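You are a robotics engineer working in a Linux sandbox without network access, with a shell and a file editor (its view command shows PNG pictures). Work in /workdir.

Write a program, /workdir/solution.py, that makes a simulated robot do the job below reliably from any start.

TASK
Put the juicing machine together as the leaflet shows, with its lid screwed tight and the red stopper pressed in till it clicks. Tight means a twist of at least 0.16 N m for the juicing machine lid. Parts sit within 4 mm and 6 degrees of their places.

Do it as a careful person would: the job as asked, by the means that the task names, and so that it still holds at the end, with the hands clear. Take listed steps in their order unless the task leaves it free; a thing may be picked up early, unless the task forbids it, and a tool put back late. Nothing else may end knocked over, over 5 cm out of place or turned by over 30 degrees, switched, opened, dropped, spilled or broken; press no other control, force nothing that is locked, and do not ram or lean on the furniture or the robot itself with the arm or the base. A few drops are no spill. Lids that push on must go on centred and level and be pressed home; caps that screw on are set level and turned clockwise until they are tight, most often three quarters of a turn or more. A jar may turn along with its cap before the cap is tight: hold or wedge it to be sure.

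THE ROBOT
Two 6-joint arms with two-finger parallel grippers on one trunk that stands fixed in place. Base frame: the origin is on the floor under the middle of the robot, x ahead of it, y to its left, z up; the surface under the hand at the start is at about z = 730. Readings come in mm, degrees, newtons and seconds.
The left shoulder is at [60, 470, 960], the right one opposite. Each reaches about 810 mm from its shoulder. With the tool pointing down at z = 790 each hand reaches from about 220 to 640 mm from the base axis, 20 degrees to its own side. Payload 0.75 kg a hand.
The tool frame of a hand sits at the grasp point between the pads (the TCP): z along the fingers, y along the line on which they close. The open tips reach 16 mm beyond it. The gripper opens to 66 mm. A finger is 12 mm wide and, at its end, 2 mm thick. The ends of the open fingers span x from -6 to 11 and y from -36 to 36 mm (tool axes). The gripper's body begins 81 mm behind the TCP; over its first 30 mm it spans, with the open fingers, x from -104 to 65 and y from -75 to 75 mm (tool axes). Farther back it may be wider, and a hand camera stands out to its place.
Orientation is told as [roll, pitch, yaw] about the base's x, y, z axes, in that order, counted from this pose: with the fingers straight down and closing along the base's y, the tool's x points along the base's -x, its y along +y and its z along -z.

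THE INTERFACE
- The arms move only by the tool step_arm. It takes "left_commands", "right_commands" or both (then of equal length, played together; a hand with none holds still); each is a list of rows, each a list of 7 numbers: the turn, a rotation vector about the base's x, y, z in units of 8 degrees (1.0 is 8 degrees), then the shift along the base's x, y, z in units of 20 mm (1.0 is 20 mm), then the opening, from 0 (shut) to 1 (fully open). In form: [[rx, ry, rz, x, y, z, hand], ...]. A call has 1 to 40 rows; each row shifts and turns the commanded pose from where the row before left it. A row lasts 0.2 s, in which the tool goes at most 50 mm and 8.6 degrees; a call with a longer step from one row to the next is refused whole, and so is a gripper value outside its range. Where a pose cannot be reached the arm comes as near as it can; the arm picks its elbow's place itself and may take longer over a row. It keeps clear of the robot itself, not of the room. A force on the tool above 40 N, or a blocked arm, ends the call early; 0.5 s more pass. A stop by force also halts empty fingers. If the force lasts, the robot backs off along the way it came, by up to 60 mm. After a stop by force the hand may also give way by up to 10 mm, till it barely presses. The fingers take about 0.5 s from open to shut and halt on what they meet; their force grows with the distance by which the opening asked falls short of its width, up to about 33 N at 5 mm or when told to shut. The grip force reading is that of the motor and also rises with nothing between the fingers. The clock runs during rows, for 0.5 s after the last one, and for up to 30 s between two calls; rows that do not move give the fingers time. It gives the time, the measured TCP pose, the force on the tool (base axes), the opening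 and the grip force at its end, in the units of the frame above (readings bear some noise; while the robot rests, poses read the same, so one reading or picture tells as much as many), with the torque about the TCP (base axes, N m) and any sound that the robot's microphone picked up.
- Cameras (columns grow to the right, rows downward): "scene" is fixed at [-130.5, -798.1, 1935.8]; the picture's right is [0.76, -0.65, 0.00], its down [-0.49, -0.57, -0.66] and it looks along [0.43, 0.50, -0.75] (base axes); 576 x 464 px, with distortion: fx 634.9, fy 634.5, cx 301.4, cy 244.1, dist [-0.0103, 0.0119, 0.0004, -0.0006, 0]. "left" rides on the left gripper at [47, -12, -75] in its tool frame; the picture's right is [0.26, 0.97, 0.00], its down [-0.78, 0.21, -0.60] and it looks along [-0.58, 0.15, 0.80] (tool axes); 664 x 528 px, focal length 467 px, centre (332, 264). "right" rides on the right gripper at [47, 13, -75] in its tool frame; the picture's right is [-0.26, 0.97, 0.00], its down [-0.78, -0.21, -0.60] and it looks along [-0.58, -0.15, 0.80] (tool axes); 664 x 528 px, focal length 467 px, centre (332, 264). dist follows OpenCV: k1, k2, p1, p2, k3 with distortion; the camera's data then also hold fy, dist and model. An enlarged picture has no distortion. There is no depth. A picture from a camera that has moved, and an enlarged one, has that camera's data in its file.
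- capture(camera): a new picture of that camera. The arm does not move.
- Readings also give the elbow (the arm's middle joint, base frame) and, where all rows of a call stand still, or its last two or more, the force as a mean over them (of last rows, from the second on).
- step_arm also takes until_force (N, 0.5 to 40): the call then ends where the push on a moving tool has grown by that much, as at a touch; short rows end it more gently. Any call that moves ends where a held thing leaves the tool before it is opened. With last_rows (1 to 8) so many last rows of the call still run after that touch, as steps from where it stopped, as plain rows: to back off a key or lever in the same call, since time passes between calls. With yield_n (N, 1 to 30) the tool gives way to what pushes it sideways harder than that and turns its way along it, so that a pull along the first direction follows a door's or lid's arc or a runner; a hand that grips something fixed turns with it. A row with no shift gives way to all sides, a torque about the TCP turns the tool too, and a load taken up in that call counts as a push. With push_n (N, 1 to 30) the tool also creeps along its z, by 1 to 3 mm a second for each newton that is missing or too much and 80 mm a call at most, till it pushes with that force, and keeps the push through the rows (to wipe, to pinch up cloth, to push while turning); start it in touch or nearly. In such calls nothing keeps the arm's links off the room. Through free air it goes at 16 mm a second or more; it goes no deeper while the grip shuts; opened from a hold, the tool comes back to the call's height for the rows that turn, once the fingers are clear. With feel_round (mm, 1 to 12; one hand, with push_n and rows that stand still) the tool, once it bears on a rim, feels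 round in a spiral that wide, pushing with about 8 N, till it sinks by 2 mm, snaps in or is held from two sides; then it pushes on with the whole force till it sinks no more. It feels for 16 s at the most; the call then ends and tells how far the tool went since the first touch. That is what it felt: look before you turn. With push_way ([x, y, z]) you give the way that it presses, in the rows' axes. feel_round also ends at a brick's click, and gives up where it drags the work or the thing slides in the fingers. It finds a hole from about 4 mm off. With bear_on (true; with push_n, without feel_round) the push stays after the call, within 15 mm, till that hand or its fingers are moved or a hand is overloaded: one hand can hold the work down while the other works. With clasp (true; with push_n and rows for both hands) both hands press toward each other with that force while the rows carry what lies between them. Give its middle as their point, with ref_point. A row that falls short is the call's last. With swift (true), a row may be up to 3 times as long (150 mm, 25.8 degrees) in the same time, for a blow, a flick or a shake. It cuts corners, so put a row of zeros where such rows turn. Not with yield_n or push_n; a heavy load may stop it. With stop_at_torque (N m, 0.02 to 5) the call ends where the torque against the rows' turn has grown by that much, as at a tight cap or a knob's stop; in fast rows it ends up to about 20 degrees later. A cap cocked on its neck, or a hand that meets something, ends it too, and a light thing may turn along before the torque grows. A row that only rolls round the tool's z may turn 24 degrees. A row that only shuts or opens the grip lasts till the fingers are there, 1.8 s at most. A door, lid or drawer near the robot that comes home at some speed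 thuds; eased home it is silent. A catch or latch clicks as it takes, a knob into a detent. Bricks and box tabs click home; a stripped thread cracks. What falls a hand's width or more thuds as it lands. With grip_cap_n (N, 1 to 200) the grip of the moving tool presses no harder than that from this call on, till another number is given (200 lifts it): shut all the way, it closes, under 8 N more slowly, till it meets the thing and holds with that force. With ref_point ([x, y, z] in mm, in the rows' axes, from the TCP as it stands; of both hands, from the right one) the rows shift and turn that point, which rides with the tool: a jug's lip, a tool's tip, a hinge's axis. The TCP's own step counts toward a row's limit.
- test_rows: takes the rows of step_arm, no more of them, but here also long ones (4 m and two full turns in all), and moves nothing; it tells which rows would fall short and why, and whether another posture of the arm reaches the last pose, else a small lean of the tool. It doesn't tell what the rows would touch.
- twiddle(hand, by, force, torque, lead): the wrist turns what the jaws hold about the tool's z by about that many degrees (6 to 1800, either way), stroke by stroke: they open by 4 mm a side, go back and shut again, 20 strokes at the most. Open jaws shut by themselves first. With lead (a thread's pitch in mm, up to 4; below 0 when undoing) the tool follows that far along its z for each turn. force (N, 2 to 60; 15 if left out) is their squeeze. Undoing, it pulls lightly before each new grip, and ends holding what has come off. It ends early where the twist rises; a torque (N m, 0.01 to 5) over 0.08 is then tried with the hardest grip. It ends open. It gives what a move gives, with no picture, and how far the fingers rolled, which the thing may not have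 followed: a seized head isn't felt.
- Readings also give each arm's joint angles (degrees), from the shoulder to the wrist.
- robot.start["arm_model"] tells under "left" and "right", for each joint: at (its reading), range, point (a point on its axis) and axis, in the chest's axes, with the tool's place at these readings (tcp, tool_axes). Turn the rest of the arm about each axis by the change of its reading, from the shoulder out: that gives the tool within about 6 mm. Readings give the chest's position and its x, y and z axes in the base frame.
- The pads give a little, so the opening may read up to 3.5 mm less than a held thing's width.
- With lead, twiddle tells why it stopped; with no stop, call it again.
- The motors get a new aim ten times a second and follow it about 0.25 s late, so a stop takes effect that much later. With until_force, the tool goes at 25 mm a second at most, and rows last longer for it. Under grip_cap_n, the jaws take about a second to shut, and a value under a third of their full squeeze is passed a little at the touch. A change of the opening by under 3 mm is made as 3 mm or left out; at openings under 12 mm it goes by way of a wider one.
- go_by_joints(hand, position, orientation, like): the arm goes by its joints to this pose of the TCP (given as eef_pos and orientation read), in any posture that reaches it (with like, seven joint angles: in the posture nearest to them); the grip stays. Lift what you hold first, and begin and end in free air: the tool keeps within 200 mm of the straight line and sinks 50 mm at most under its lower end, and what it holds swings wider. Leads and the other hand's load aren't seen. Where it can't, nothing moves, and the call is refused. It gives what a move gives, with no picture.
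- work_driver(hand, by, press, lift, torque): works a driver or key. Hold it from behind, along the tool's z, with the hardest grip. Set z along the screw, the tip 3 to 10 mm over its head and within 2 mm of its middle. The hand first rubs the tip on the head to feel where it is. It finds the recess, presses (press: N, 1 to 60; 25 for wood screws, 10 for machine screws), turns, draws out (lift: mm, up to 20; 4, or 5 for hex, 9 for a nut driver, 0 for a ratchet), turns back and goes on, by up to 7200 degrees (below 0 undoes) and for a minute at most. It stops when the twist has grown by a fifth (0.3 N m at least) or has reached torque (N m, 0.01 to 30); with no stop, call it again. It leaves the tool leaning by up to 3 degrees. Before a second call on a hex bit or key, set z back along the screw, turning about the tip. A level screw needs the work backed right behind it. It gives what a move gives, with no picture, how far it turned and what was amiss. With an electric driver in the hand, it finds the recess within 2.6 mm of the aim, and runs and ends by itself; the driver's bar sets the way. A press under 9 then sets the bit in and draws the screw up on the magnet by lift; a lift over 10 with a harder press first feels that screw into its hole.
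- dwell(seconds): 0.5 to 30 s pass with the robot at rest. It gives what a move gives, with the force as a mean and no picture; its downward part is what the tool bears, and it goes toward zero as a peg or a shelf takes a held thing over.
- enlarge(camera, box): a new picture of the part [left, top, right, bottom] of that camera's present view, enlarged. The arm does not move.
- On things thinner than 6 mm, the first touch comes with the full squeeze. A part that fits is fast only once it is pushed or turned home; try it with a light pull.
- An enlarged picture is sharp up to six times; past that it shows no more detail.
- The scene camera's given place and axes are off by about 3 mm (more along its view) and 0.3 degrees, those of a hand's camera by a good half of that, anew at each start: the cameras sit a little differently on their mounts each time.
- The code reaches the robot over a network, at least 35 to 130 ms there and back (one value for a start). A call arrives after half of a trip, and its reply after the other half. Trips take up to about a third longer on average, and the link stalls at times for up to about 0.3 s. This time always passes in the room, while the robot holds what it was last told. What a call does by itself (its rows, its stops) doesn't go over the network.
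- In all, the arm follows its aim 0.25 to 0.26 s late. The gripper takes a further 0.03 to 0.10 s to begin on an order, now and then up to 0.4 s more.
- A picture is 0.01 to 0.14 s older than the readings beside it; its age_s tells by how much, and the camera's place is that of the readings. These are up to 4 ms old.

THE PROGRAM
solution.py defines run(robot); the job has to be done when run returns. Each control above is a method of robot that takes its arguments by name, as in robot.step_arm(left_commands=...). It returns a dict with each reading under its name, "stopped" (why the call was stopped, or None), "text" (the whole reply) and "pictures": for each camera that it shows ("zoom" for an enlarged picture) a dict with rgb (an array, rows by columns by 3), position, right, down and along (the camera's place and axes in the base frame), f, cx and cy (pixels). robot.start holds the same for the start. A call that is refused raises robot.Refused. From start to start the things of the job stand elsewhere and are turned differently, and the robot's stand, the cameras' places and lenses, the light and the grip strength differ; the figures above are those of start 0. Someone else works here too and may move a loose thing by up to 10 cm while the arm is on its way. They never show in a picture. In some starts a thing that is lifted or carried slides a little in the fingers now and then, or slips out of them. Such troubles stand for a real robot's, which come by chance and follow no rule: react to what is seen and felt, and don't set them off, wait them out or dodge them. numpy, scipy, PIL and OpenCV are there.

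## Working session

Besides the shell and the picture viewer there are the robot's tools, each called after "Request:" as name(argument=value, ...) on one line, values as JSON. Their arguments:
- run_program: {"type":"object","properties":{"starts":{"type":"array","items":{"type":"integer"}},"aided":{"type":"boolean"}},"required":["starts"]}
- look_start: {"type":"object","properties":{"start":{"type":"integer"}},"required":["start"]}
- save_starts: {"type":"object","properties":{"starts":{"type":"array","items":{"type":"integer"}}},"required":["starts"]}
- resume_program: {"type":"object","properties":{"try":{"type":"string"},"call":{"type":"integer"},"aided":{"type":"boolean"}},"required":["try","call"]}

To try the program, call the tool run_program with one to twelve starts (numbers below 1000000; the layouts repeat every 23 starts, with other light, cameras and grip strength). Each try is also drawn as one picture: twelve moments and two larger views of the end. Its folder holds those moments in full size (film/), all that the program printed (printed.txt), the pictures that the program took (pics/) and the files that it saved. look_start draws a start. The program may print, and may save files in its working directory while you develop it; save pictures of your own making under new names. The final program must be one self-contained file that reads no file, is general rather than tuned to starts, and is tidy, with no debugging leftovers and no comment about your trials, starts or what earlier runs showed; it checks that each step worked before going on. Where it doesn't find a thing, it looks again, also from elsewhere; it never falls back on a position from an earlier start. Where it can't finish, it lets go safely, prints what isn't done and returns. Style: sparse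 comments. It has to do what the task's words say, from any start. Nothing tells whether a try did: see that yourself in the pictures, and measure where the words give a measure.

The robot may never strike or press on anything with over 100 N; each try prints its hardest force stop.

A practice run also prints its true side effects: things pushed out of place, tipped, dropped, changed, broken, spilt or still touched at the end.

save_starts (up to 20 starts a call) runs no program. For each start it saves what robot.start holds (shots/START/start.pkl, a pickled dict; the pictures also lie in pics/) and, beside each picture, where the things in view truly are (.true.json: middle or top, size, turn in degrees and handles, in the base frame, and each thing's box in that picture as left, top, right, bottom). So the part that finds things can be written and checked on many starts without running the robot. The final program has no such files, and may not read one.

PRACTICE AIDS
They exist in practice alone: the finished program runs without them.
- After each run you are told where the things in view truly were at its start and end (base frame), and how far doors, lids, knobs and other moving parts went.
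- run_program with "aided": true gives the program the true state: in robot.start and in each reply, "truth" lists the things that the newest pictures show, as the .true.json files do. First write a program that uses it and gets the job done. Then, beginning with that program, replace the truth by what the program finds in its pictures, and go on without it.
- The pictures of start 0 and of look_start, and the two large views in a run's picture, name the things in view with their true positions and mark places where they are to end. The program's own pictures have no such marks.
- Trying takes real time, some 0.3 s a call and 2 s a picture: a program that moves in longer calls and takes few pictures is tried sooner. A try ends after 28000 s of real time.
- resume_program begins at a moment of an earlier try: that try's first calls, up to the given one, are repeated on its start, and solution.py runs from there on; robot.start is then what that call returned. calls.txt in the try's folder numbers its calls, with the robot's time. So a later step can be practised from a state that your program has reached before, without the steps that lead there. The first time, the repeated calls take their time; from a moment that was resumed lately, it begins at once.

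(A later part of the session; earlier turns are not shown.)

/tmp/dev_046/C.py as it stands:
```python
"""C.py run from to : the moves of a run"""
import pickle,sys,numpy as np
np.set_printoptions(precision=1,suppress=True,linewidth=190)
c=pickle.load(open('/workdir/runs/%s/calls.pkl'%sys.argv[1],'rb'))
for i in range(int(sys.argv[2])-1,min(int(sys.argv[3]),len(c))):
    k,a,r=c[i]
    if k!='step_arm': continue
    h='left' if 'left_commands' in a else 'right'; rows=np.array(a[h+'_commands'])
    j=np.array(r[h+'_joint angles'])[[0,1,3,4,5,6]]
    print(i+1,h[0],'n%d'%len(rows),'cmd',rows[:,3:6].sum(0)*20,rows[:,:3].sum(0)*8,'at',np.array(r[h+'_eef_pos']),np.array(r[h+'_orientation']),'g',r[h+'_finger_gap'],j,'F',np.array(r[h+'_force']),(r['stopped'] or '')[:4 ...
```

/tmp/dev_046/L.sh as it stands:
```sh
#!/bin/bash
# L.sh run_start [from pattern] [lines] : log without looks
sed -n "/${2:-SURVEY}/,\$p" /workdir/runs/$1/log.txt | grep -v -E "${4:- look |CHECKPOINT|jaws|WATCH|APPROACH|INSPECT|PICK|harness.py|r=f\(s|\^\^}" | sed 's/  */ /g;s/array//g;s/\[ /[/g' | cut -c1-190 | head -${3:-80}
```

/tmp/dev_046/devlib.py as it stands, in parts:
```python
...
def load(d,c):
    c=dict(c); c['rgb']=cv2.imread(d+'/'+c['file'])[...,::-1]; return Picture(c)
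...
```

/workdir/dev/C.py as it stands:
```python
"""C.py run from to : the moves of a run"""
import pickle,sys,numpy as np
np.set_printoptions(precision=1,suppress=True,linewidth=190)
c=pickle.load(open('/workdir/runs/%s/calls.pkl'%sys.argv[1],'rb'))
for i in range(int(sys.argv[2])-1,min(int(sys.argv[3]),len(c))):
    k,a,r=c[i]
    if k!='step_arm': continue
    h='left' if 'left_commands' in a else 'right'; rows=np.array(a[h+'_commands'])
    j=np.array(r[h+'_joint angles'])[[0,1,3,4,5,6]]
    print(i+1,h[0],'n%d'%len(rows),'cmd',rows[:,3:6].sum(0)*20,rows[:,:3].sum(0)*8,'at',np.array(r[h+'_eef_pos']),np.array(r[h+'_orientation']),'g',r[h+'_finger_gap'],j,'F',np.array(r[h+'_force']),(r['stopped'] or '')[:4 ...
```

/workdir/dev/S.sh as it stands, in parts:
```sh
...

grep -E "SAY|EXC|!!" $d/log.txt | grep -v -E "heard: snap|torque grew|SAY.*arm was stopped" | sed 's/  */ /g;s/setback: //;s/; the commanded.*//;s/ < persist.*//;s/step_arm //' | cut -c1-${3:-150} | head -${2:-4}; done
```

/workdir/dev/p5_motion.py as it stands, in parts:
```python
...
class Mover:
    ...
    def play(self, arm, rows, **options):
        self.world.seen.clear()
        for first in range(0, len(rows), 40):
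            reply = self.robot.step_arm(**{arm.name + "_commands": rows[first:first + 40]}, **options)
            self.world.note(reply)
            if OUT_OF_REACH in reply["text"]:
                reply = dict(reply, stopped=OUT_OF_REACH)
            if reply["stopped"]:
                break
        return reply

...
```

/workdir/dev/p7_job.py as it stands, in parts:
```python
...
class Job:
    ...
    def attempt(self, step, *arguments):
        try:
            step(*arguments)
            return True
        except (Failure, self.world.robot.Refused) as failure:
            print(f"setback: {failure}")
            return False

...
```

```bash
cd /workdir; for s in 3 8 10 13; do echo == $s; grep -E "DROP |RESULT|SAY|EXC|!!" runs/047_start$s/log.txt | grep -v -E "moved; look|left the tool" | sed 's/  */ /g;s/setback: //;s/; the commanded.*//;s/ < right.*//;s/ < attempt.*//;s/step_arm //;s/\[ /[/g' | cut -c1-135; done
```

```text
== 3
 56 #34 DROP cup from 99 [454. -388. 834.]
 63 #39 RESULT cup found [457. -421. 782.] tilt 0 dir 169 [456.0, -423.0, 782.0] 0
 85 #54 DROP beaker from 131 [458. -212. 866.]
 95 #59 RESULT beaker found [547. -257. 774.] tilt 82 dir 90 [461.0, -231.0, 785.0] 4
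 95 #59 SAY no way to hold the beaker move:550
 98 #61 RESULT beaker found [565. -264. 778.] tilt 77 dir 90 [461.0, -231.0, 785.0] 4
 98 #61 SAY no way to hold the beaker move:550
 105 #65 RESULT beaker found [568. -259. 781.] tilt 78 dir 90 [461.0, -231.0, 785.0] 4
 105 #65 SAY no way to hold the beaker move:550
 105 #65 RESULT beaker FAIL [461.0, -231.0, 785.0] 4
 123 #80 DROP sieve from 87 [381. -290. 822.]
 129 #85 RESULT sieve found [381. -320. 750.] tilt 0 dir -142 [381.0, -322.0, 750.0] 0
 147 #100 DROP cage from 147 [565. -238. 882.]
 154 #105 RESULT cage found [575. -256. 767.] tilt 2 dir -94 [575.0, -259.0, 768.0] 2
 173 #120 DROP strainer from 134 [586. -384. 869.]
 179 #125 RESULT strainer found [595. -412. 772.] tilt 1 dir -22 [595.0, -415.0, 772.0] 0
 201 #140 DROP seal from 100 [277. -361. 835.]
 207 #145 RESULT seal found [271. -389. 739.] tilt 1 dir -176 [270.0, -391.0, 740.0] 0
 228 #160 DROP stopper from 147 [291. -220. 882.]
 238 #165 RESULT stopper found [313. -160. 744.] tilt 94 dir -64 [314.0, -162.0, 741.0] 90
 261 #183 DROP auger from 144 [455. 171. 879.]
 270 #188 RESULT auger found [417. 109. 770.] tilt 75 dir -86 [464.0, 184.0, 775.0] 0
 279 #192 SAY the auger is not where it was approach:274 < pick:285 < move:552
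 289 #196 RESULT auger found [464. 188. 773.] tilt 1 dir -119 [464.0, 184.0, 775.0] 0
 307 #211 DROP lid from 92 [393. 319. 827.]
 313 #215 RESULT lid found [394. 351. 774.] tilt 0 dir 173 [396.0, 348.0, 775.0] 0
 339 #231 DROP hopper from 81 [553. 190. 816.]
 352 #236 RESULT hopper found [568. 199. 756.] tilt 0 dir -75 [569.0, 195.0, 757.0] 0
 371 #251 DROP pusher from 133 [375. 136. 868.]
 382 #258 RESULT pusher found [433. 114. 763.] tilt 92 dir -50 [436.0, 110.0, 759.0] 94
 382 #258 SAY no way to hold the pusher move:550
 386 #260 RESULT pusher found [434. 114. 762.] tilt 93 dir -50 [436.0, 110.0, 759.0] 94
 386 #260 SAY no way to hold the pusher move:550
 386 #261 RESULT pusher found [434. 114. 762.] tilt 93 dir -50 [436.0, 110.0, 759.0] 94
 386 #261 SAY no way to hold the pusher move:550
 386 #261 RESULT pusher FAIL [436.0, 110.0, 759.0] 94
 407 #278 DROP bowl from 127 [539. 302. 862.]
 414 #283 RESULT bowl found [536. 326. 784.] tilt 5 dir -51 [539.0, 324.0, 785.0] 6
== 8
 60 #34 DROP cup from 128 [491. -439. 863.]
 69 #39 RESULT cup found [494. -452. 782.] tilt 0 dir 115 [490.0, -449.0, 782.0] 0
 91 #55 DROP beaker from 96 [466. -213. 831.]
 101 #60 RESULT beaker found [470. -237. 785.] tilt 4 dir -88 [467.0, -236.0, 785.0] 4
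 127 #80 !! None ['heard: thud']
 127 #80 DROP sieve from 115 [399. -291. 850.]
 135 #85 RESULT sieve found [408. -307. 754.] tilt 23 dir -53 [401.0, -305.0, 760.0] 25
 171 #112 RESULT sieve found [420. -360. 751.] tilt 0 dir -127 [416.0, -358.0, 750.0] 0
 194 #129 !! None ['heard: thud']
 194 #129 DROP cage from 122 [564. -216. 857.]
 203 #134 RESULT cage found [573. -240. 768.] tilt 3 dir -85 [570.0, -239.0, 769.0] 3
 226 #153 DROP strainer from 108 [587. -369. 843.]
 234 #158 RESULT strainer found [600. -397. 772.] tilt 1 dir -172 [596.0, -396.0, 772.0] 0
 255 #174 !! None ['heard: thud']
 255 #174 DROP seal from 136 [384. -178. 871.]
 263 #179 RESULT seal found [414. -195. 751.] tilt 92 dir 65 [412.0, -193.0, 749.0] 90
 263 #179 SAY no way to hold the seal move:550
 265 #181 RESULT seal found [415. -195. 750.] tilt 92 dir 65 [412.0, -193.0, 749.0] 90
 265 #181 SAY no way to hold the seal move:550
 265 #182 RESULT seal found [415. -195. 750.] tilt 92 dir 65 [412.0, -193.0, 749.0] 90
 265 #182 SAY no way to hold the seal move:550
 265 #182 RESULT seal FAIL [412.0, -193.0, 749.0] 90
 289 #198 DROP stopper from 95 [282. -210. 830.]
 299 #203 RESULT stopper found [292. -241. 741.] tilt 92 dir -93 [290.0, -241.0, 741.0] 90
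 322 #218 !! None ['heard: thud']
 322 #218 DROP auger from 130 [423. 96. 865.]
 332 #223 RESULT auger found [437. 123. 777.] tilt 6 dir 93 [434.0, 124.0, 777.0] 6
 354 #239 DROP lid from 131 [400. 272. 866.]
 361 #243 RESULT lid found [402. 294. 776.] tilt 0 dir -96 [399.0, 296.0, 775.0] 0
 386 #261 DROP hopper from 144 [559. 145. 879.]
 394 #266 RESULT hopper found [556. 161. 756.] tilt 0 dir -113 [552.0, 162.0, 757.0] 0
 416 #281 DROP pusher from 126 [365. 108. 861.]
 428 #288 RESULT pusher found [243. 71. 739.] tilt 84 dir -9 [217.0, 68.0, 757.0] 84
 436 #292 SAY the pusher is not where it was approach:274 < pick:285 < move:552
 440 #294 RESULT pusher found [222. 65. 757.] tilt 83 dir -102 [217.0, 68.0, 757.0] 84
 440 #294 SAY no way to hold the pusher move:550
 443 #296 RESULT pusher found [222. 65. 756.] tilt 83 dir -103 [217.0, 68.0, 757.0] 84
 443 #296 SAY no way to hold the pusher move:550
 443 #296 RESULT pusher FAIL [217.0, 68.0, 757.0] 84
 470 #315 DROP bowl from 94 [572. 286. 829.]
 480 #320 RESULT bowl found [565. 307. 777.] tilt 0 dir -135 [561.0, 309.0, 777.0] 0
== 10
 55 #34 DROP cup from 111 [485. -436. 846.]
 62 #39 RESULT cup found [486. -453. 782.] tilt 0 dir 108 [485.0, -449.0, 782.0] 0
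 80 #55 !! None ['heard: thud']
 80 #55 DROP beaker from 145 [474. -204. 880.]
 86 #60 RESULT beaker found [575. -270. 777.] tilt 84 dir 88 [484.0, -221.0, 786.0] 6
 86 #60 SAY no way to hold the beaker move:550
 94 #64 RESULT beaker found [485. -226. 784.] tilt 6 dir -94 [484.0, -221.0, 786.0] 6
 112 #79 DROP sieve from 92 [402. -271. 827.]
 118 #84 RESULT sieve found [402. -275. 751.] tilt 0 dir -12 [402.0, -270.0, 750.0] 0
 135 #99 DROP cage from 113 [590. -257. 848.]
 142 #104 RESULT cage found [600. -274. 768.] tilt 2 dir -97 [599.0, -269.0, 768.0] 2
 161 #119 DROP strainer from 125 [606. -427. 860.]
 168 #124 RESULT strainer found [606. -433. 772.] tilt 0 dir -23 [607.0, -429.0, 772.0] 0
 189 #139 !! None ['heard: thud']
 189 #139 DROP seal from 118 [317. -158. 853.]
 196 #144 RESULT seal found [368. -193. 755.] tilt 92 dir -167 [372.0, -188.0, 749.0] 90
 226 #160 !! None ['right hand out of reach, approached as far as the arm can: row 5 (row 5: joint 4 at its end (1 is at the shoulder);
 227 #161 !! None ['right hand out of reach, approached as far as the arm can: row 3 (row 3: joint 4 at its end (1 is at the shoulder);
 228 #162 !! None ['right hand out of reach, approached as far as the arm can: row 3 (row 3: joint 4 at its end (1 is at the shoulder);
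 230 #163 !! None ['right hand out of reach, approached as far as the arm can: row 2 (row 2: joint 4 at its end (1 is at the shoulder);
 231 #164 !! None ['right hand out of reach, approached as far as the arm can: row 3 (row 3: joint 4 at its end (1 is at the shoulder);
 231 #164 SAY no free way for the right hand travel:230 < set_aside:400 < move:553
 233 #166 !! None ['right hand out of reach, approached as far as the arm can: row 3 (row 3: joint 4 at its end (1 is at the shoulder);
 234 #167 !! None ['right hand out of reach, approached as far as the arm can: row 2 (row 2: joint 4 at its end (1 is at the shoulder);
 235 #168 !! None ['right hand out of reach, approached as far as the arm can: row 1 (row 1: joint 4 at its end (1 is at the shoulder);
 236 #169 !! None ['right hand out of reach, approached as far as the arm can: row 1 (row 1: joint 4 at its end (1 is at the shoulder);
 237 #170 !! None ['right hand out of reach, approached as far as the arm can: row 2 (row 2: joint 4 at its end (1 is at the shoulder);
 237 #170 SAY no free way for the right hand travel:230 < set_aside:400 < recover:706
 239 #172 !! None ['right hand out of reach, approached as far as the arm can: row 2 (row 2: joint 4 at its end (1 is at the shoulder);
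 240 #173 !! None ['right hand out of reach, approached as far as the arm can: row 2 (row 2: joint 4 at its end (1 is at the shoulder);
 241 #174 !! None ['right hand out of reach, approached as far as the arm can: row 1 (row 1: joint 4 at its end (1 is at the shoulder);
 242 #175 !! None ['right hand out of reach, approached as far as the arm can: row 1 (row 1: joint 4 at its end (1 is at the shoulder);
 242 #176 !! None ['right hand out of reach, approached as far as the arm can: row 2 (row 2: joint 4 at its end (1 is at the shoulder);
 242 #176 SAY no free way for the right hand travel:230 < set_aside:400 < recover:706
 242 #176 RESULT seal FAIL [496.0, -343.0, 815.0] 2
 245 #178 !! None ['right hand out of reach, approached as far as the arm can: row 2 (row 2: joint 4 at its end (1 is at the shoulder);
 246 #179 !! None ['right hand out of reach, approached as far as the arm can: row 2 (row 2: joint 4 at its end (1 is at the shoulder);
 247 #180 !! None ['right hand out of reach, approached as far as the arm can: row 1 (row 1: joint 4 at its end (1 is at the shoulder);
 248 #181 !! None ['right hand out of reach, approached as far as the arm can: row 1 (row 1: joint 4 at its end (1 is at the shoulder);
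 248 #182 !! None ['right hand out of reach, approached as far as the arm can: row 2 (row 2: joint 4 at its end (1 is at the shoulder);
 248 #182 SAY no free way for the right hand travel:230 < set_aside:400 < recover:706
 251 #184 !! None ['right hand out of reach, approached as far as the arm can: row 3 (row 3: joint 4 at its end (1 is at the shoulder);
 252 #185 !! None ['right hand out of reach, approached as far as the arm can: row 2 (row 2: joint 4 at its end (1 is at the shoulder);
 253 #186 !! None ['right hand out of reach, approached as far as the arm can: row 1 (row 1: joint 4 at its end (1 is at the shoulder);
 254 #187 !! None ['right hand out of reach, approached as far as the arm can: row 1 (row 1: joint 4 at its end (1 is at the shoulder);
 255 #188 !! None ['right hand out of reach, approached as far as the arm can: row 2 (row 2: joint 4 at its end (1 is at the shoulder);
 255 #188 SAY no free way for the right hand travel:230 < set_aside:400 < recover:706
 257 #190 !! None ['right hand out of reach, approached as far as the arm can: row 2 (row 2: joint 4 at its end (1 is at the shoulder);
 258 #191 !! None ['right hand out of reach, approached as far as the arm can: row 2 (row 2: joint 4 at its end (1 is at the shoulder);
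 259 #192 !! None ['right hand out of reach, approached as far as the arm can: row 1 (row 1: joint 4 at its end (1 is at the shoulder);
 260 #193 !! None ['right hand out of reach, approached as far as the arm can: row 1 (row 1: joint 4 at its end (1 is at the shoulder);
 260 #194 !! None ['right hand out of reach, approached as far as the arm can: row 2 (row 2: joint 4 at its end (1 is at the shoulder);
 260 #194 SAY no free way for the right hand travel:230 < set_aside:400 < recover:706
 260 #194 RESULT stopper FAIL [276.0, -322.0, 741.0] 90
 263 #196 !! None ['right hand out of reach, approached as far as the arm can: row 3 (row 3: joint 4 at its end (1 is at the shoulder);
 264 #197 !! None ['right hand out of reach, approached as far as the arm can: row 2 (row 2: joint 4 at its end (1 is at the shoulder);
 265 #198 !! None ['right hand out of reach, approached as far as the arm can: row 1 (row 1: joint 4 at its end (1 is at the shoulder);
 266 #199 !! None ['right hand out of reach, approached as far as the arm can: row 1 (row 1: joint 4 at its end (1 is at the shoulder);
 266 #200 !! None ['right hand out of reach, approached as far as the arm can: row 2 (row 2: joint 4 at its end (1 is at the shoulder);
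 266 #200 SAY no free way for the right hand travel:230 < set_aside:400 < recover:706
 269 #202 !! None ['right hand out of reach, approached as far as the arm can: row 2 (row 2: joint 4 at its end (1 is at the shoulder);
 270 #203 !! None ['right hand out of reach, approached as far as the arm can: row 2 (row 2: joint 4 at its end (1 is at the shoulder);
 270 #204 !! None ['right hand out of reach, approached as far as the arm can: row 1 (row 1: joint 4 at its end (1 is at the shoulder);
 271 #205 !! None ['right hand out of reach, approached as far as the arm can: row 1 (row 1: joint 4 at its end (1 is at the shoulder);
 272 #206 !! None ['right hand out of reach, approached as far as the arm can: row 2 (row 2: joint 4 at its end (1 is at the shoulder);
 272 #206 SAY no free way for the right hand travel:230 < set_aside:400 < recover:706
 275 #208 !! None ['right hand out of reach, approached as far as the arm can: row 3 (row 3: joint 4 at its end (1 is at the shoulder);
 276 #209 !! None ['right hand out of reach, approached as far as the arm can: row 2 (row 2: joint 4 at its end (1 is at the shoulder);
 277 #210 !! None ['right hand out of reach, approached as far as the arm can: row 1 (row 1: joint 4 at its end (1 is at the shoulder);
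 277 #211 !! None ['right hand out of reach, approached as far as the arm can: row 1 (row 1: joint 4 at its end (1 is at the shoulder);
 278 #212 !! None ['right hand out of reach, approached as far as the arm can: row 2 (row 2: joint 4 at its end (1 is at the shoulder);
 278 #212 SAY no free way for the right hand travel:230 < set_aside:400 < recover:706
 278 #212 RESULT auger FAIL [476.0, 195.0, 775.0] 0
 280 #214 !! None ['right hand out of reach, approached as far as the arm can: row 2 (row 2: joint 4 at its end (1 is at the shoulder);
 282 #215 !! None ['right hand out of reach, approached as far as the arm can: row 2 (row 2: joint 4 at its end (1 is at the shoulder);
 282 #216 !! None ['right hand out of reach, approached as far as the arm can: row 1 (row 1: joint 4 at its end (1 is at the shoulder);
 283 #217 !! None ['right hand out of reach, approached as far as the arm can: row 1 (row 1: joint 4 at its end (1 is at the shoulder);
 284 #218 !! None ['right hand out of reach, approached as far as the arm can: row 2 (row 2: joint 4 at its end (1 is at the shoulder);
 284 #218 SAY no free way for the right hand travel:230 < set_aside:400 < recover:706
 286 #220 !! None ['right hand out of reach, approached as far as the arm can: row 2 (row 2: joint 4 at its end (1 is at the shoulder);
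 287 #221 !! None ['right hand out of reach, approached as far as the arm can: row 2 (row 2: joint 4 at its end (1 is at the shoulder);
 288 #222 !! None ['right hand out of reach, approached as far as the arm can: row 1 (row 1: joint 4 at its end (1 is at the shoulder);
 289 #223 !! None ['right hand out of reach, approached as far as the arm can: row 1 (row 1: joint 4 at its end (1 is at the shoulder);
 290 #224 !! None ['right hand out of reach, approached as far as the arm can: row 2 (row 2: joint 4 at its end (1 is at the shoulder);
 290 #224 SAY no free way for the right hand travel:230 < set_aside:400 < recover:706
 292 #226 !! None ['right hand out of reach, approached as far as the arm can: row 2 (row 2: joint 4 at its end (1 is at the shoulder);
 293 #227 !! None ['right hand out of reach, approached as far as the arm can: row 2 (row 2: joint 4 at its end (1 is at the shoulder);
 294 #228 !! None ['right hand out of reach, approached as far as the arm can: row 1 (row 1: joint 4 at its end (1 is at the shoulder);
 295 #229 !! None ['right hand out of reach, approached as far as the arm can: row 1 (row 1: joint 4 at its end (1 is at the shoulder);
 296 #230 !! None ['right hand out of reach, approached as far as the arm can: row 2 (row 2: joint 4 at its end (1 is at the shoulder);
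 296 #230 SAY no free way for the right hand travel:230 < set_aside:400 < recover:706
 296 #230 RESULT lid FAIL [403.0, 338.0, 775.0] 0
 298 #232 !! None ['right hand out of reach, approached as far as the arm can: row 3 (row 3: joint 4 at its end (1 is at the shoulder);
 299 #233 !! None ['right hand out of reach, approached as far as the arm can: row 1 (row 1: joint 4 at its end (1 is at the shoulder);
 300 #234 !! None ['right hand out of reach, approached as far as the arm can: row 1 (row 1: joint 4 at its end (1 is at the shoulder);
 301 #235 !! None ['right hand out of reach, approached as far as the arm can: row 1 (row 1: joint 4 at its end (1 is at the shoulder);
 302 #236 !! None ['right hand out of reach, approached as far as the arm can: row 2 (row 2: joint 4 at its end (1 is at the shoulder);
 302 #236 SAY no free way for the right hand travel:230 < set_aside:400 < recover:706
 304 #238 !! None ['right hand out of reach, approached as far as the arm can: row 3 (row 3: joint 4 at its end (1 is at the shoulder);
 305 #239 !! None ['right hand out of reach, approached as far as the arm can: row 2 (row 2: joint 4 at its end (1 is at the shoulder);
 306 #240 !! None ['right hand out of reach, approached as far as the arm can: row 1 (row 1: joint 4 at its end (1 is at the shoulder);
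 307 #241 !! None ['right hand out of reach, approached as far as the arm can: row 1 (row 1: joint 4 at its end (1 is at the shoulder);
 308 #242 !! None ['right hand out of reach, approached as far as the arm can: row 2 (row 2: joint 4 at its end (1 is at the shoulder);
 308 #242 SAY no free way for the right hand travel:230 < set_aside:400 < recover:706
 310 #244 !! None ['right hand out of reach, approached as far as the arm can: row 2 (row 2: joint 4 at its end (1 is at the shoulder);
 311 #245 !! None ['right hand out of reach, approached as far as the arm can: row 2 (row 2: joint 4 at its end (1 is at the shoulder);
 312 #246 !! None ['right hand out of reach, approached as far as the arm can: row 1 (row 1: joint 4 at its end (1 is at the shoulder);
 312 #247 !! None ['right hand out of reach, approached as far as the arm can: row 1 (row 1: joint 4 at its end (1 is at the shoulder);
 313 #248 !! None ['right hand out of reach, approached as far as the arm can: row 2 (row 2: joint 4 at its end (1 is at the shoulder);
 313 #248 SAY no free way for the right hand travel:230 < set_aside:400 < recover:706
 313 #248 RESULT hopper FAIL [598.0, 175.0, 757.0] 0
 316 #250 !! None ['right hand out of reach, approached as far as the arm can: row 2 (row 2: joint 4 at its end (1 is at the shoulder);
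 317 #251 !! None ['right hand out of reach, approached as far as the arm can: row 2 (row 2: joint 4 at its end (1 is at the shoulder);
 318 #252 !! None ['right hand out of reach, approached as far as the arm can: row 1 (row 1: joint 4 at its end (1 is at the shoulder);
 318 #253 !! None ['right hand out of reach, approached as far as the arm can: row 1 (row 1: joint 4 at its end (1 is at the shoulder);
 319 #254 !! None ['right hand out of reach, approached as far as the arm can: row 2 (row 2: joint 4 at its end (1 is at the shoulder);
 319 #254 SAY no free way for the right hand travel:230 < set_aside:400 < recover:706
 322 #256 !! None ['right hand out of reach, approached as far as the arm can: row 3 (row 3: joint 4 at its end (1 is at the shoulder);
 323 #257 !! None ['right hand out of reach, approached as far as the arm can: row 2 (row 2: joint 4 at its end (1 is at the shoulder);
 324 #258 !! None ['right hand out of reach, approached as far as the arm can: row 1 (row 1: joint 4 at its end (1 is at the shoulder);
 324 #259 !! None ['right hand out of reach, approached as far as the arm can: row 1 (row 1: joint 4 at its end (1 is at the shoulder);
 325 #260 !! None ['right hand out of reach, approached as far as the arm can: row 2 (row 2: joint 4 at its end (1 is at the shoulder);
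 325 #260 SAY no free way for the right hand travel:230 < set_aside:400 < recover:706
 328 #262 !! None ['right hand out of reach, approached as far as the arm can: row 3 (row 3: joint 4 at its end (1 is at the shoulder);
 329 #263 !! None ['right hand out of reach, approached as far as the arm can: row 2 (row 2: joint 4 at its end (1 is at the shoulder);
 330 #264 !! None ['right hand out of reach, approached as far as the arm can: row 1 (row 1: joint 4 at its end (1 is at the shoulder);
 330 #265 !! None ['right hand out of reach, approached as far as the arm can: row 1 (row 1: joint 4 at its end (1 is at the shoulder);
 332 #266 !! None ['right hand out of reach, approached as far as the arm can: row 2 (row 2: joint 4 at its end (1 is at the shoulder);
 332 #266 SAY no free way for the right hand travel:230 < set_aside:400 < recover:706
 332 #266 RESULT pusher FAIL [351.0, 179.0, 780.0] 0
 334 #268 !! None ['right hand out of reach, approached as far as the arm can: row 3 (row 3: joint 4 at its end (1 is at the shoulder);
 335 #269 !! None ['right hand out of reach, approached as far as the arm can: row 1 (row 1: joint 4 at its end (1 is at the shoulder);
 336 #270 !! None ['right hand out of reach, approached as far as the arm can: row 1 (row 1: joint 4 at its end (1 is at the shoulder);
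 336 #271 !! None ['right hand out of reach, approached as far as the arm can: row 1 (row 1: joint 4 at its end (1 is at the shoulder);
 337 #272 !! None ['right hand out of reach, approached as far as the arm can: row 2 (row 2: joint 4 at its end (1 is at the shoulder);
 337 #272 SAY no free way for the right hand travel:230 < set_aside:400 < recover:706
 340 #274 !! None ['right hand out of reach, approached as far as the arm can: row 3 (row 3: joint 4 at its end (1 is at the shoulder);
 341 #275 !! None ['right hand out of reach, approached as far as the arm can: row 2 (row 2: joint 4 at its end (1 is at the shoulder);
 342 #276 !! None ['right hand out of reach, approached as far as the arm can: row 1 (row 1: joint 4 at its end (1 is at the shoulder);
 342 #277 !! None ['right hand out of reach, approached as far as the arm can: row 1 (row 1: joint 4 at its end (1 is at the shoulder);
 344 #278 !! None ['right hand out of reach, approached as far as the arm can: row 2 (row 2: joint 4 at its end (1 is at the shoulder);
 344 #278 SAY no free way for the right hand travel:230 < set_aside:400 < recover:706
 346 #280 !! None ['right hand out of reach, approached as far as the arm can: row 2 (row 2: joint 4 at its end (1 is at the shoulder);
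 347 #281 !! None ['right hand out of reach, approached as far as the arm can: row 2 (row 2: joint 4 at its end (1 is at the shoulder);
 348 #282 !! None ['right hand out of reach, approached as far as the arm can: row 1 (row 1: joint 4 at its end (1 is at the shoulder);
 348 #283 !! None ['right hand out of reach, approached as far as the arm can: row 1 (row 1: joint 4 at its end (1 is at the shoulder);
 349 #284 !! None ['right hand out of reach, approached as far as the arm can: row 2 (row 2: joint 4 at its end (1 is at the shoulder);
 349 #284 SAY no free way for the right hand travel:230 < set_aside:400 < recover:706
 349 #284 RESULT bowl FAIL [569.0, 330.0, 777.0] 0
== 13
 62 #37 DROP cup from 104 [457. -420. 839.]
 69 #42 RESULT cup found [464. -454. 782.] tilt 0 dir -149 [471.0, -457.0, 782.0] 0
 77 #47 SAY the beaker is not where it was approach:274 < pick:285 < drop:16
 96 #63 DROP beaker from 97 [395. -221. 832.]
 103 #68 RESULT beaker found [423. -296. 782.] tilt 0 dir 144 [429.0, -298.0, 782.0] 0
 120 #83 DROP sieve from 103 [387. -360. 838.]
 127 #88 RESULT sieve found [384. -375. 751.] tilt 0 dir 105 [391.0, -378.0, 750.0] 0
 148 #107 DROP cage from 134 [556. -245. 869.]
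 155 #112 RESULT cage found [565. -271. 768.] tilt 2 dir -95 [572.0, -274.0, 768.0] 3
 174 #127 DROP strainer from 95 [575. -411. 830.]
 181 #132 RESULT strainer found [582. -439. 773.] tilt 0 dir -23 [590.0, -443.0, 772.0] 0
 202 #148 !! None ['heard: thud']
 202 #148 DROP seal from 107 [272. -238. 842.]
 208 #153 RESULT seal found [265. -257. 739.] tilt 0 dir 115 [270.0, -262.0, 740.0] 0
 229 #166 !! stopped in row 2 (right hand): the force on the tool passed its limit at 46 N (the readings are from after the stop)
 229 #166 SAY the right arm was stopped in row 2 (right hand): the force on the tool passed its limit at 46 N (the readings are from af
 236 #169 SAY no hold drop:15
 256 #183 !! stopped in row 2 (right hand): the force on the tool passed its limit at 48 N (the readings are from after the stop)
 256 #183 SAY the right arm was stopped in row 2 (right hand): the force on the tool passed its limit at 48 N (the readings are from af
 256 #183 RESULT stopper FAIL [492.0, -380.0, 746.0] 90
 277 #199 DROP auger from 131 [445. 149. 866.]
 286 #204 RESULT auger found [447. 163. 774.] tilt 1 dir 48 [451.0, 160.0, 775.0] 0
 306 #220 DROP lid from 87 [399. 285. 822.]
 311 #224 RESULT lid found [401. 313. 775.] tilt 0 dir 126 [403.0, 310.0, 775.0] 0
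 336 #240 DROP hopper from 137 [515. 127. 872.]
 348 #245 RESULT hopper found [531. 121. 758.] tilt 5 dir 85 [534.0, 120.0, 760.0] 5
 371 #262 DROP pusher from 100 [364. 177. 835.]
 380 #267 RESULT pusher found [361. 193. 781.] tilt 1 dir 29 [364.0, 189.0, 780.0] 0
 404 #283 DROP bowl from 135 [549. 268. 870.]
 413 #288 RESULT bowl found [540. 291. 777.] tilt 0 dir -174 [542.0, 289.0, 777.0] 0
```

```bash
cd /workdir; X="CHECKPOINT|jaws|WATCH|harness.py|r=f\(s|\^\^| look "; bash dev/L.sh 047_start13 "RESULT seal" 14 "$X" | cut -c1-150; python3 dev/C.py 047_start13 160 167 | cut -c1-200; bash dev/L.sh 047_start3 "DROP beaker" 1 "$X" | cut -c1-150; python3 - <<'EOF'
import cv2,glob,numpy as np
fs=['runs/047_start3/o0059.jpg','runs/047_start13/o0164.jpg','runs/047_start3/o0258.jpg','runs/047_start8/o0179.jpg']
ims=[cv2.imread(f) for f in fs]; print([i is not None for i in ims]); print(sorted(glob.glob('runs/047_start13/o016*')))
ims=[cv2.resize(i,(560,445)) if i is not None else np.zeros((445,560,3),np.uint8) for i in ims]
cv2.imwrite('/tmp/a.png',np.vstack([np.hstack(ims[:2]),np.hstack(ims[2:])]))
EOF
```

```text
 208 #153 RESULT seal found [265. -257. 739.] tilt 0 dir 115 [270.0, -262.0, 740.0] 0
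 208 #153 INSPECT right stopper
 212 #155 refind stopper True [495.8 -363.9 745.9] tilt 91 | true [492.0, -380.0, 746.0] 90
 212 #155 choose stopper cost 18.6 z at pick [-0.16 -0.18 -0.97]
 212 #155 PICK right stopper
 212 #155 APPROACH right stopper
 220 #158 free stopper 0.69 in base [-70.7 -320. ] z 15.2 | true in base [-71.3 -320.7] z [2. 29.] tilt 90 yaw -135
 223 #160 reach right [-1.5 -0.5 0.6] [-0.1 0.8 -0.3]
 223 #162 free stopper 0.59 in base [-70.8 -320. ] z 15.0 | true in base [-71.3 -320.7] z [2. 29.] tilt 90 yaw -135
 229 #166 !! step_arm stopped in row 2 (right hand): the force on the tool passed its limit at 46 N (the readings are from after the stop); the comman
 229 #166 SAY setback: the right arm was stopped in row 2 (right hand): the force on the tool passed its limit at 46 N (the readings are from after th
 229 #166 INSPECT right stopper
 236 #169 refind stopper True [495.7 -363.8 746. ] tilt 92 | true [492.0, -380.0, 746.0] 90
 236 #169 choose stopper cost inf z at pick [-0.48 -0.54 0.69]
160 r n6 cmd [ -1.9   3.3 -33.8] [-0.3  0.3  0.7] at [ 493.  -379.   779.8] [   4.8  -14.3 -127.9] g 42.2 [ 17.3  38.8  89.  -13.7  62.  152. ] F [0.8 1.  1.8] 
163 r n6 cmd [  2.1   2.7 -21.2] [ 0.1  0.3 -0.4] at [ 494.2 -378.8  762.5] [   4.3  -14.6 -127.5] g 42.2 [ 17.2  41.3  88.3 -13.7  60.7 151.9] F [-2.  -1.7 11. ] 
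164 r n2 cmd [-6.6 -1.5 -7.5] [ 0.1  0.  -0.4] at [ 496.4 -378.5  761.5] [   4.6  -13.4 -127.6] g 42.2 [ 17.   41.   88.8 -13.5  59.1 151.8] F [ 4.  -1.3 19.2] 
165 r n2 cmd [ -7.8  -1.5 -14.1] [-1.9  2.6 -0.3] at [ 495.1 -379.8  761.1] [   4.2  -14.5 -127.7] g 42.2 [ 17.   41.6  88.  -13.5  60.6 151.8] F [-2.6 -2.8 31.8] 
166 r n2 cmd [-6.5 -0.1 -6.1] [-0.1 -0.  -0.2] at [ 495.9 -379.4  762.3] [   4.4  -14.1 -127.6] g 42.2 [ 17.   41.2  88.4 -13.5  60.  151.7] F [-2.9 -1.8  2.2] stopped in row 2 (right hand): the force
167 r n2 cmd [0. 0. 0.] [0. 0. 0.] at [ 495.8 -378.1  762.4] [   4.3  -14.  -127.2] g 65.9 [ 17.1  41.2  88.3 -13.5  60.1 151.4] F [-1.4  0.8  1.5] 
 85 #54 DROP beaker from 131 [458. -212. 866.]
[True, False, True, True]
['runs/047_start13/o0161.jpg', 'runs/047_start13/o0162.jpg', 'runs/047_start13/o0169.jpg'][ WARN:0@0.016] global loadsave.cpp:275 findDecoder imread_('runs/047_start13/o0164.jpg'): can't open/read file: check file path/integrity
```

View /tmp/a.png

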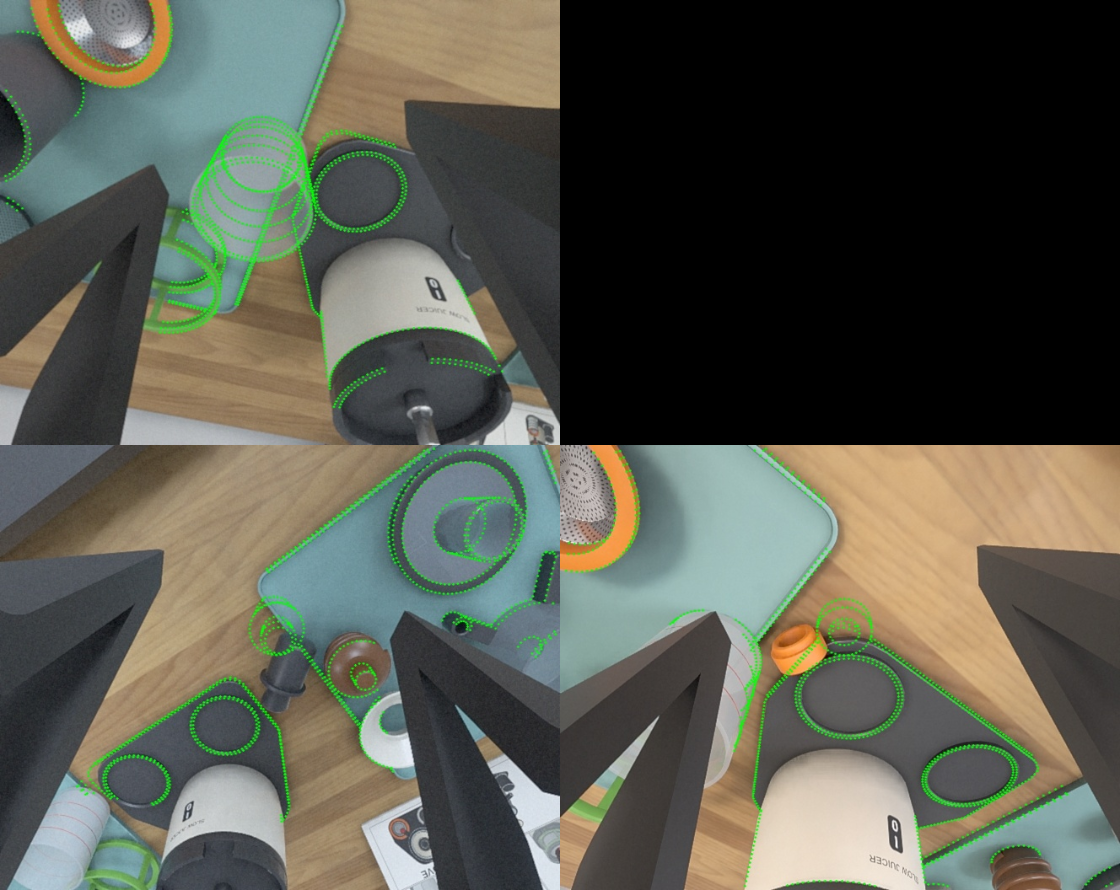

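```bash
cd /workdir; python3 dev/C.py 047_start10 156 170 | cut -c1-175; python3 - <<'EOF'
import pickle
c=pickle.load(open('/workdir/runs/047_start10/calls.pkl','rb'))
print(c[159][2]['text'][-500:])
EOF
grep -E "#5[5-9] " runs/047_start3/log.txt | cut -c1-150; grep -E "#18[4-8] " runs/047_start3/log.txt | cut -c1-150
```

```text
156 r n6 cmd [ 1.1  3.9 37.2] [ 1.2 -0.2 -0. ] at [ 363.  -207.6  784.2] [  3.6 -32.9   3.1] g 34.7 [ 51.3  22.3 129.1 -83.1  21.3 124.7] F [ 1.7  2.7 -3.1] 
159 r n40 cmd [  84.2 -124.8   24. ] [  49.2   46.3 -155. ] at [ 444.6 -330.3  814.7] [   1.7   52.4 -147.9] g 34.7 [ 13.7  20.2 141.3 157.2  34.9   7.6] F [-1.1 -1.3  1. ] 
160 r n8 cmd [ 43.7 -34.3 -27.6] [  6.5   1.2 -21.5] at [ 484.3 -362.5  816.1] [  -7.8   52.7 -173.3] g 34.7 [ 13.   22.3 136.4 174.9  31.9   8.1] F [-2.2  0.1  2.2] 
161 r n7 cmd [  9.9  -8.4 -30.5] [-0.7 -2.4 -5.3] at [ 485.7 -364.5  821.9] [  -8.5   52.7 -174.8] g 34.7 [ 12.8  21.1 136.3 175.3  30.7   8.7] F [-0.2 -0.6 -2.7] 
162 r n7 cmd [  8.4  -6.6 -36.4] [-1.3 -2.4 -4.4] at [ 491.4 -367.9  826.9] [  -9.    54.1 -176.1] g 34.7 [ 12.4  21.1 135.9 176.   31.7   8.3] F [-2.2 -0.6  2.2] 
163 r n6 cmd [  2.6  -3.4 -41.5] [-1.7 -1.  -3.5] at [ 492.7 -371.2  823.1] [  -8.9   54.4 -176. ] g 34.7 [ 11.7  22.  135.9 175.2  32.9   8.4] F [-1.1  0.8  2.2] 
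164 r n8 cmd [  1.3  -0.1 -37.7] [-1.7 -0.7 -3.5] at [ 493.1 -373.2  820.9] [  -9.6   54.3 -176.9] g 34.7 [ 11.3  22.5 135.9 174.8  33.3   9.1] F [0.3 1.4 0.8] 
165 r n3 cmd [ 0.  0. -0.] [-0.  0.  0.] at [ 493.1 -373.2  820.6] [  -9.6   54.3 -176.9] g 34.7 [ 11.3  22.5 135.9 174.8  33.4   9.1] F [-0.1 -0.4  1. ] 
166 r n7 cmd [  0.8   1.8 -35.5] [-2.1 -0.8 -3.2] at [ 491.9 -374.1  832.2] [  -9.9   53.6 -177.9] g 34.7 [ 11.5  19.7 136.  175.5  30.    9.4] F [ 0.7 -0.2 -1.9] 
167 r n6 cmd [  2.2   2.7 -46.8] [-2.3 -1.5 -2.4] at [ 492.8 -372.8  839.4] [  -9.9   54.1 -177.4] g 34.7 [ 11.5  18.5 136.  174.6  29.5   9.8] F [ 1.5 -0.3 -0.4] 
168 r n6 cmd [  1.3   1.6 -54. ] [-2.3 -1.  -2.9] at [ 493.1 -372.5  839.8] [ -10.1   54.6 -177.5] g 34.7 [ 11.5  18.7 136.2 174.7  30.2   9.8] F [0.6 0.4 1.6] 
169 r n6 cmd [  1.    1.3 -54.4] [-2.4 -0.5 -3. ] at [ 492.5 -372.7  835.7] [ -10.    54.4 -177.3] g 34.7 [ 11.4  19.4 136.2 174.5  30.7   9.7] F [-0.7 -0.3  1.7] 
170 r n8 cmd [  1.6   1.4 -50.3] [-2.3 -0.7 -3.1] at [ 492.1 -374.3  829. ] [  -9.8   54.2 -177.8] g 34.7 [ 11.5  20.6 136.2 175.7  31.7   9.1] F [-1.8  0.2  2.1] 
2.2]
right_ft_torque: [-0.02, -0.01, 0.02]
right_finger_gap: 34.7
right_grasp_force: 3.6
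right_joint angles: [13.0, 22.3, 0.0, 136.4, 174.9, 31.9, 8.1]
right_elbow: [224.1, -431.9, 1214.9]
right hand out of reach, approached as far as the arm can: row 5 (row 5: joint 4 at its end (1 is at the shoulder); short by 6.0 mm and 2.0 degrees)
right joints allow a turn about the tool's z of: [160.0, -180.0]
chest position: [0.0, 0.1, 960.1]
chest axes: [[1.0, 0.0, 0.0], [0.0, 1.0, 0.0], [0.0, 0.0, 1.0]]
  86 #55    jaws 24 -> 24.4 0.1
  88 #56 CHECKPOINT drop_beaker
  88 #56  INSPECT right beaker
  89 #57    jaws 66.0 -> 65.9 0.0
  95 #59     look right base:42 cup:58 sieve:71 cage:45 right:47 beake?18
  95 #59   refind beaker True [ 546.7 -303.7  767.3] tilt 82 | true [461.0, -231.0, 785.0] 4
  95 #59 RESULT beaker found [ 547. -257.  774.] tilt 82 dir 90 [461.0, -231.0, 785.0] 4
  95 #59  MOVE beaker right
  95 #59  choose beaker cost inf z at pick [-0.04 -0.68  0.73]
  95 #59 SAY setback: no way to hold the beaker move:550 < right:25 < attempt:722
  95 #59  INSPECT right beaker
 262 #184    jaws 40 -> 39.8 0.0
 264 #185 CHECKPOINT drop_auger
 264 #185  INSPECT left auger
 265 #186    jaws 66.0 -> 65.8 0.0
 270 #188     look left base:38 bowl:73 lid:59 hoppe:76 pushe:61 left:70 auger:42
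 270 #188   refind auger True [414.1 147.7 759. ] tilt 75 | true [464.0, 184.0, 775.0] 0
 270 #188 RESULT auger found [417. 109. 770.] tilt 75 dir -86 [464.0, 184.0, 775.0] 0
 270 #188  MOVE auger left
 270 #188  choose auger cost 37.6 z at pick [-0.03  0.34 -0.94]
```

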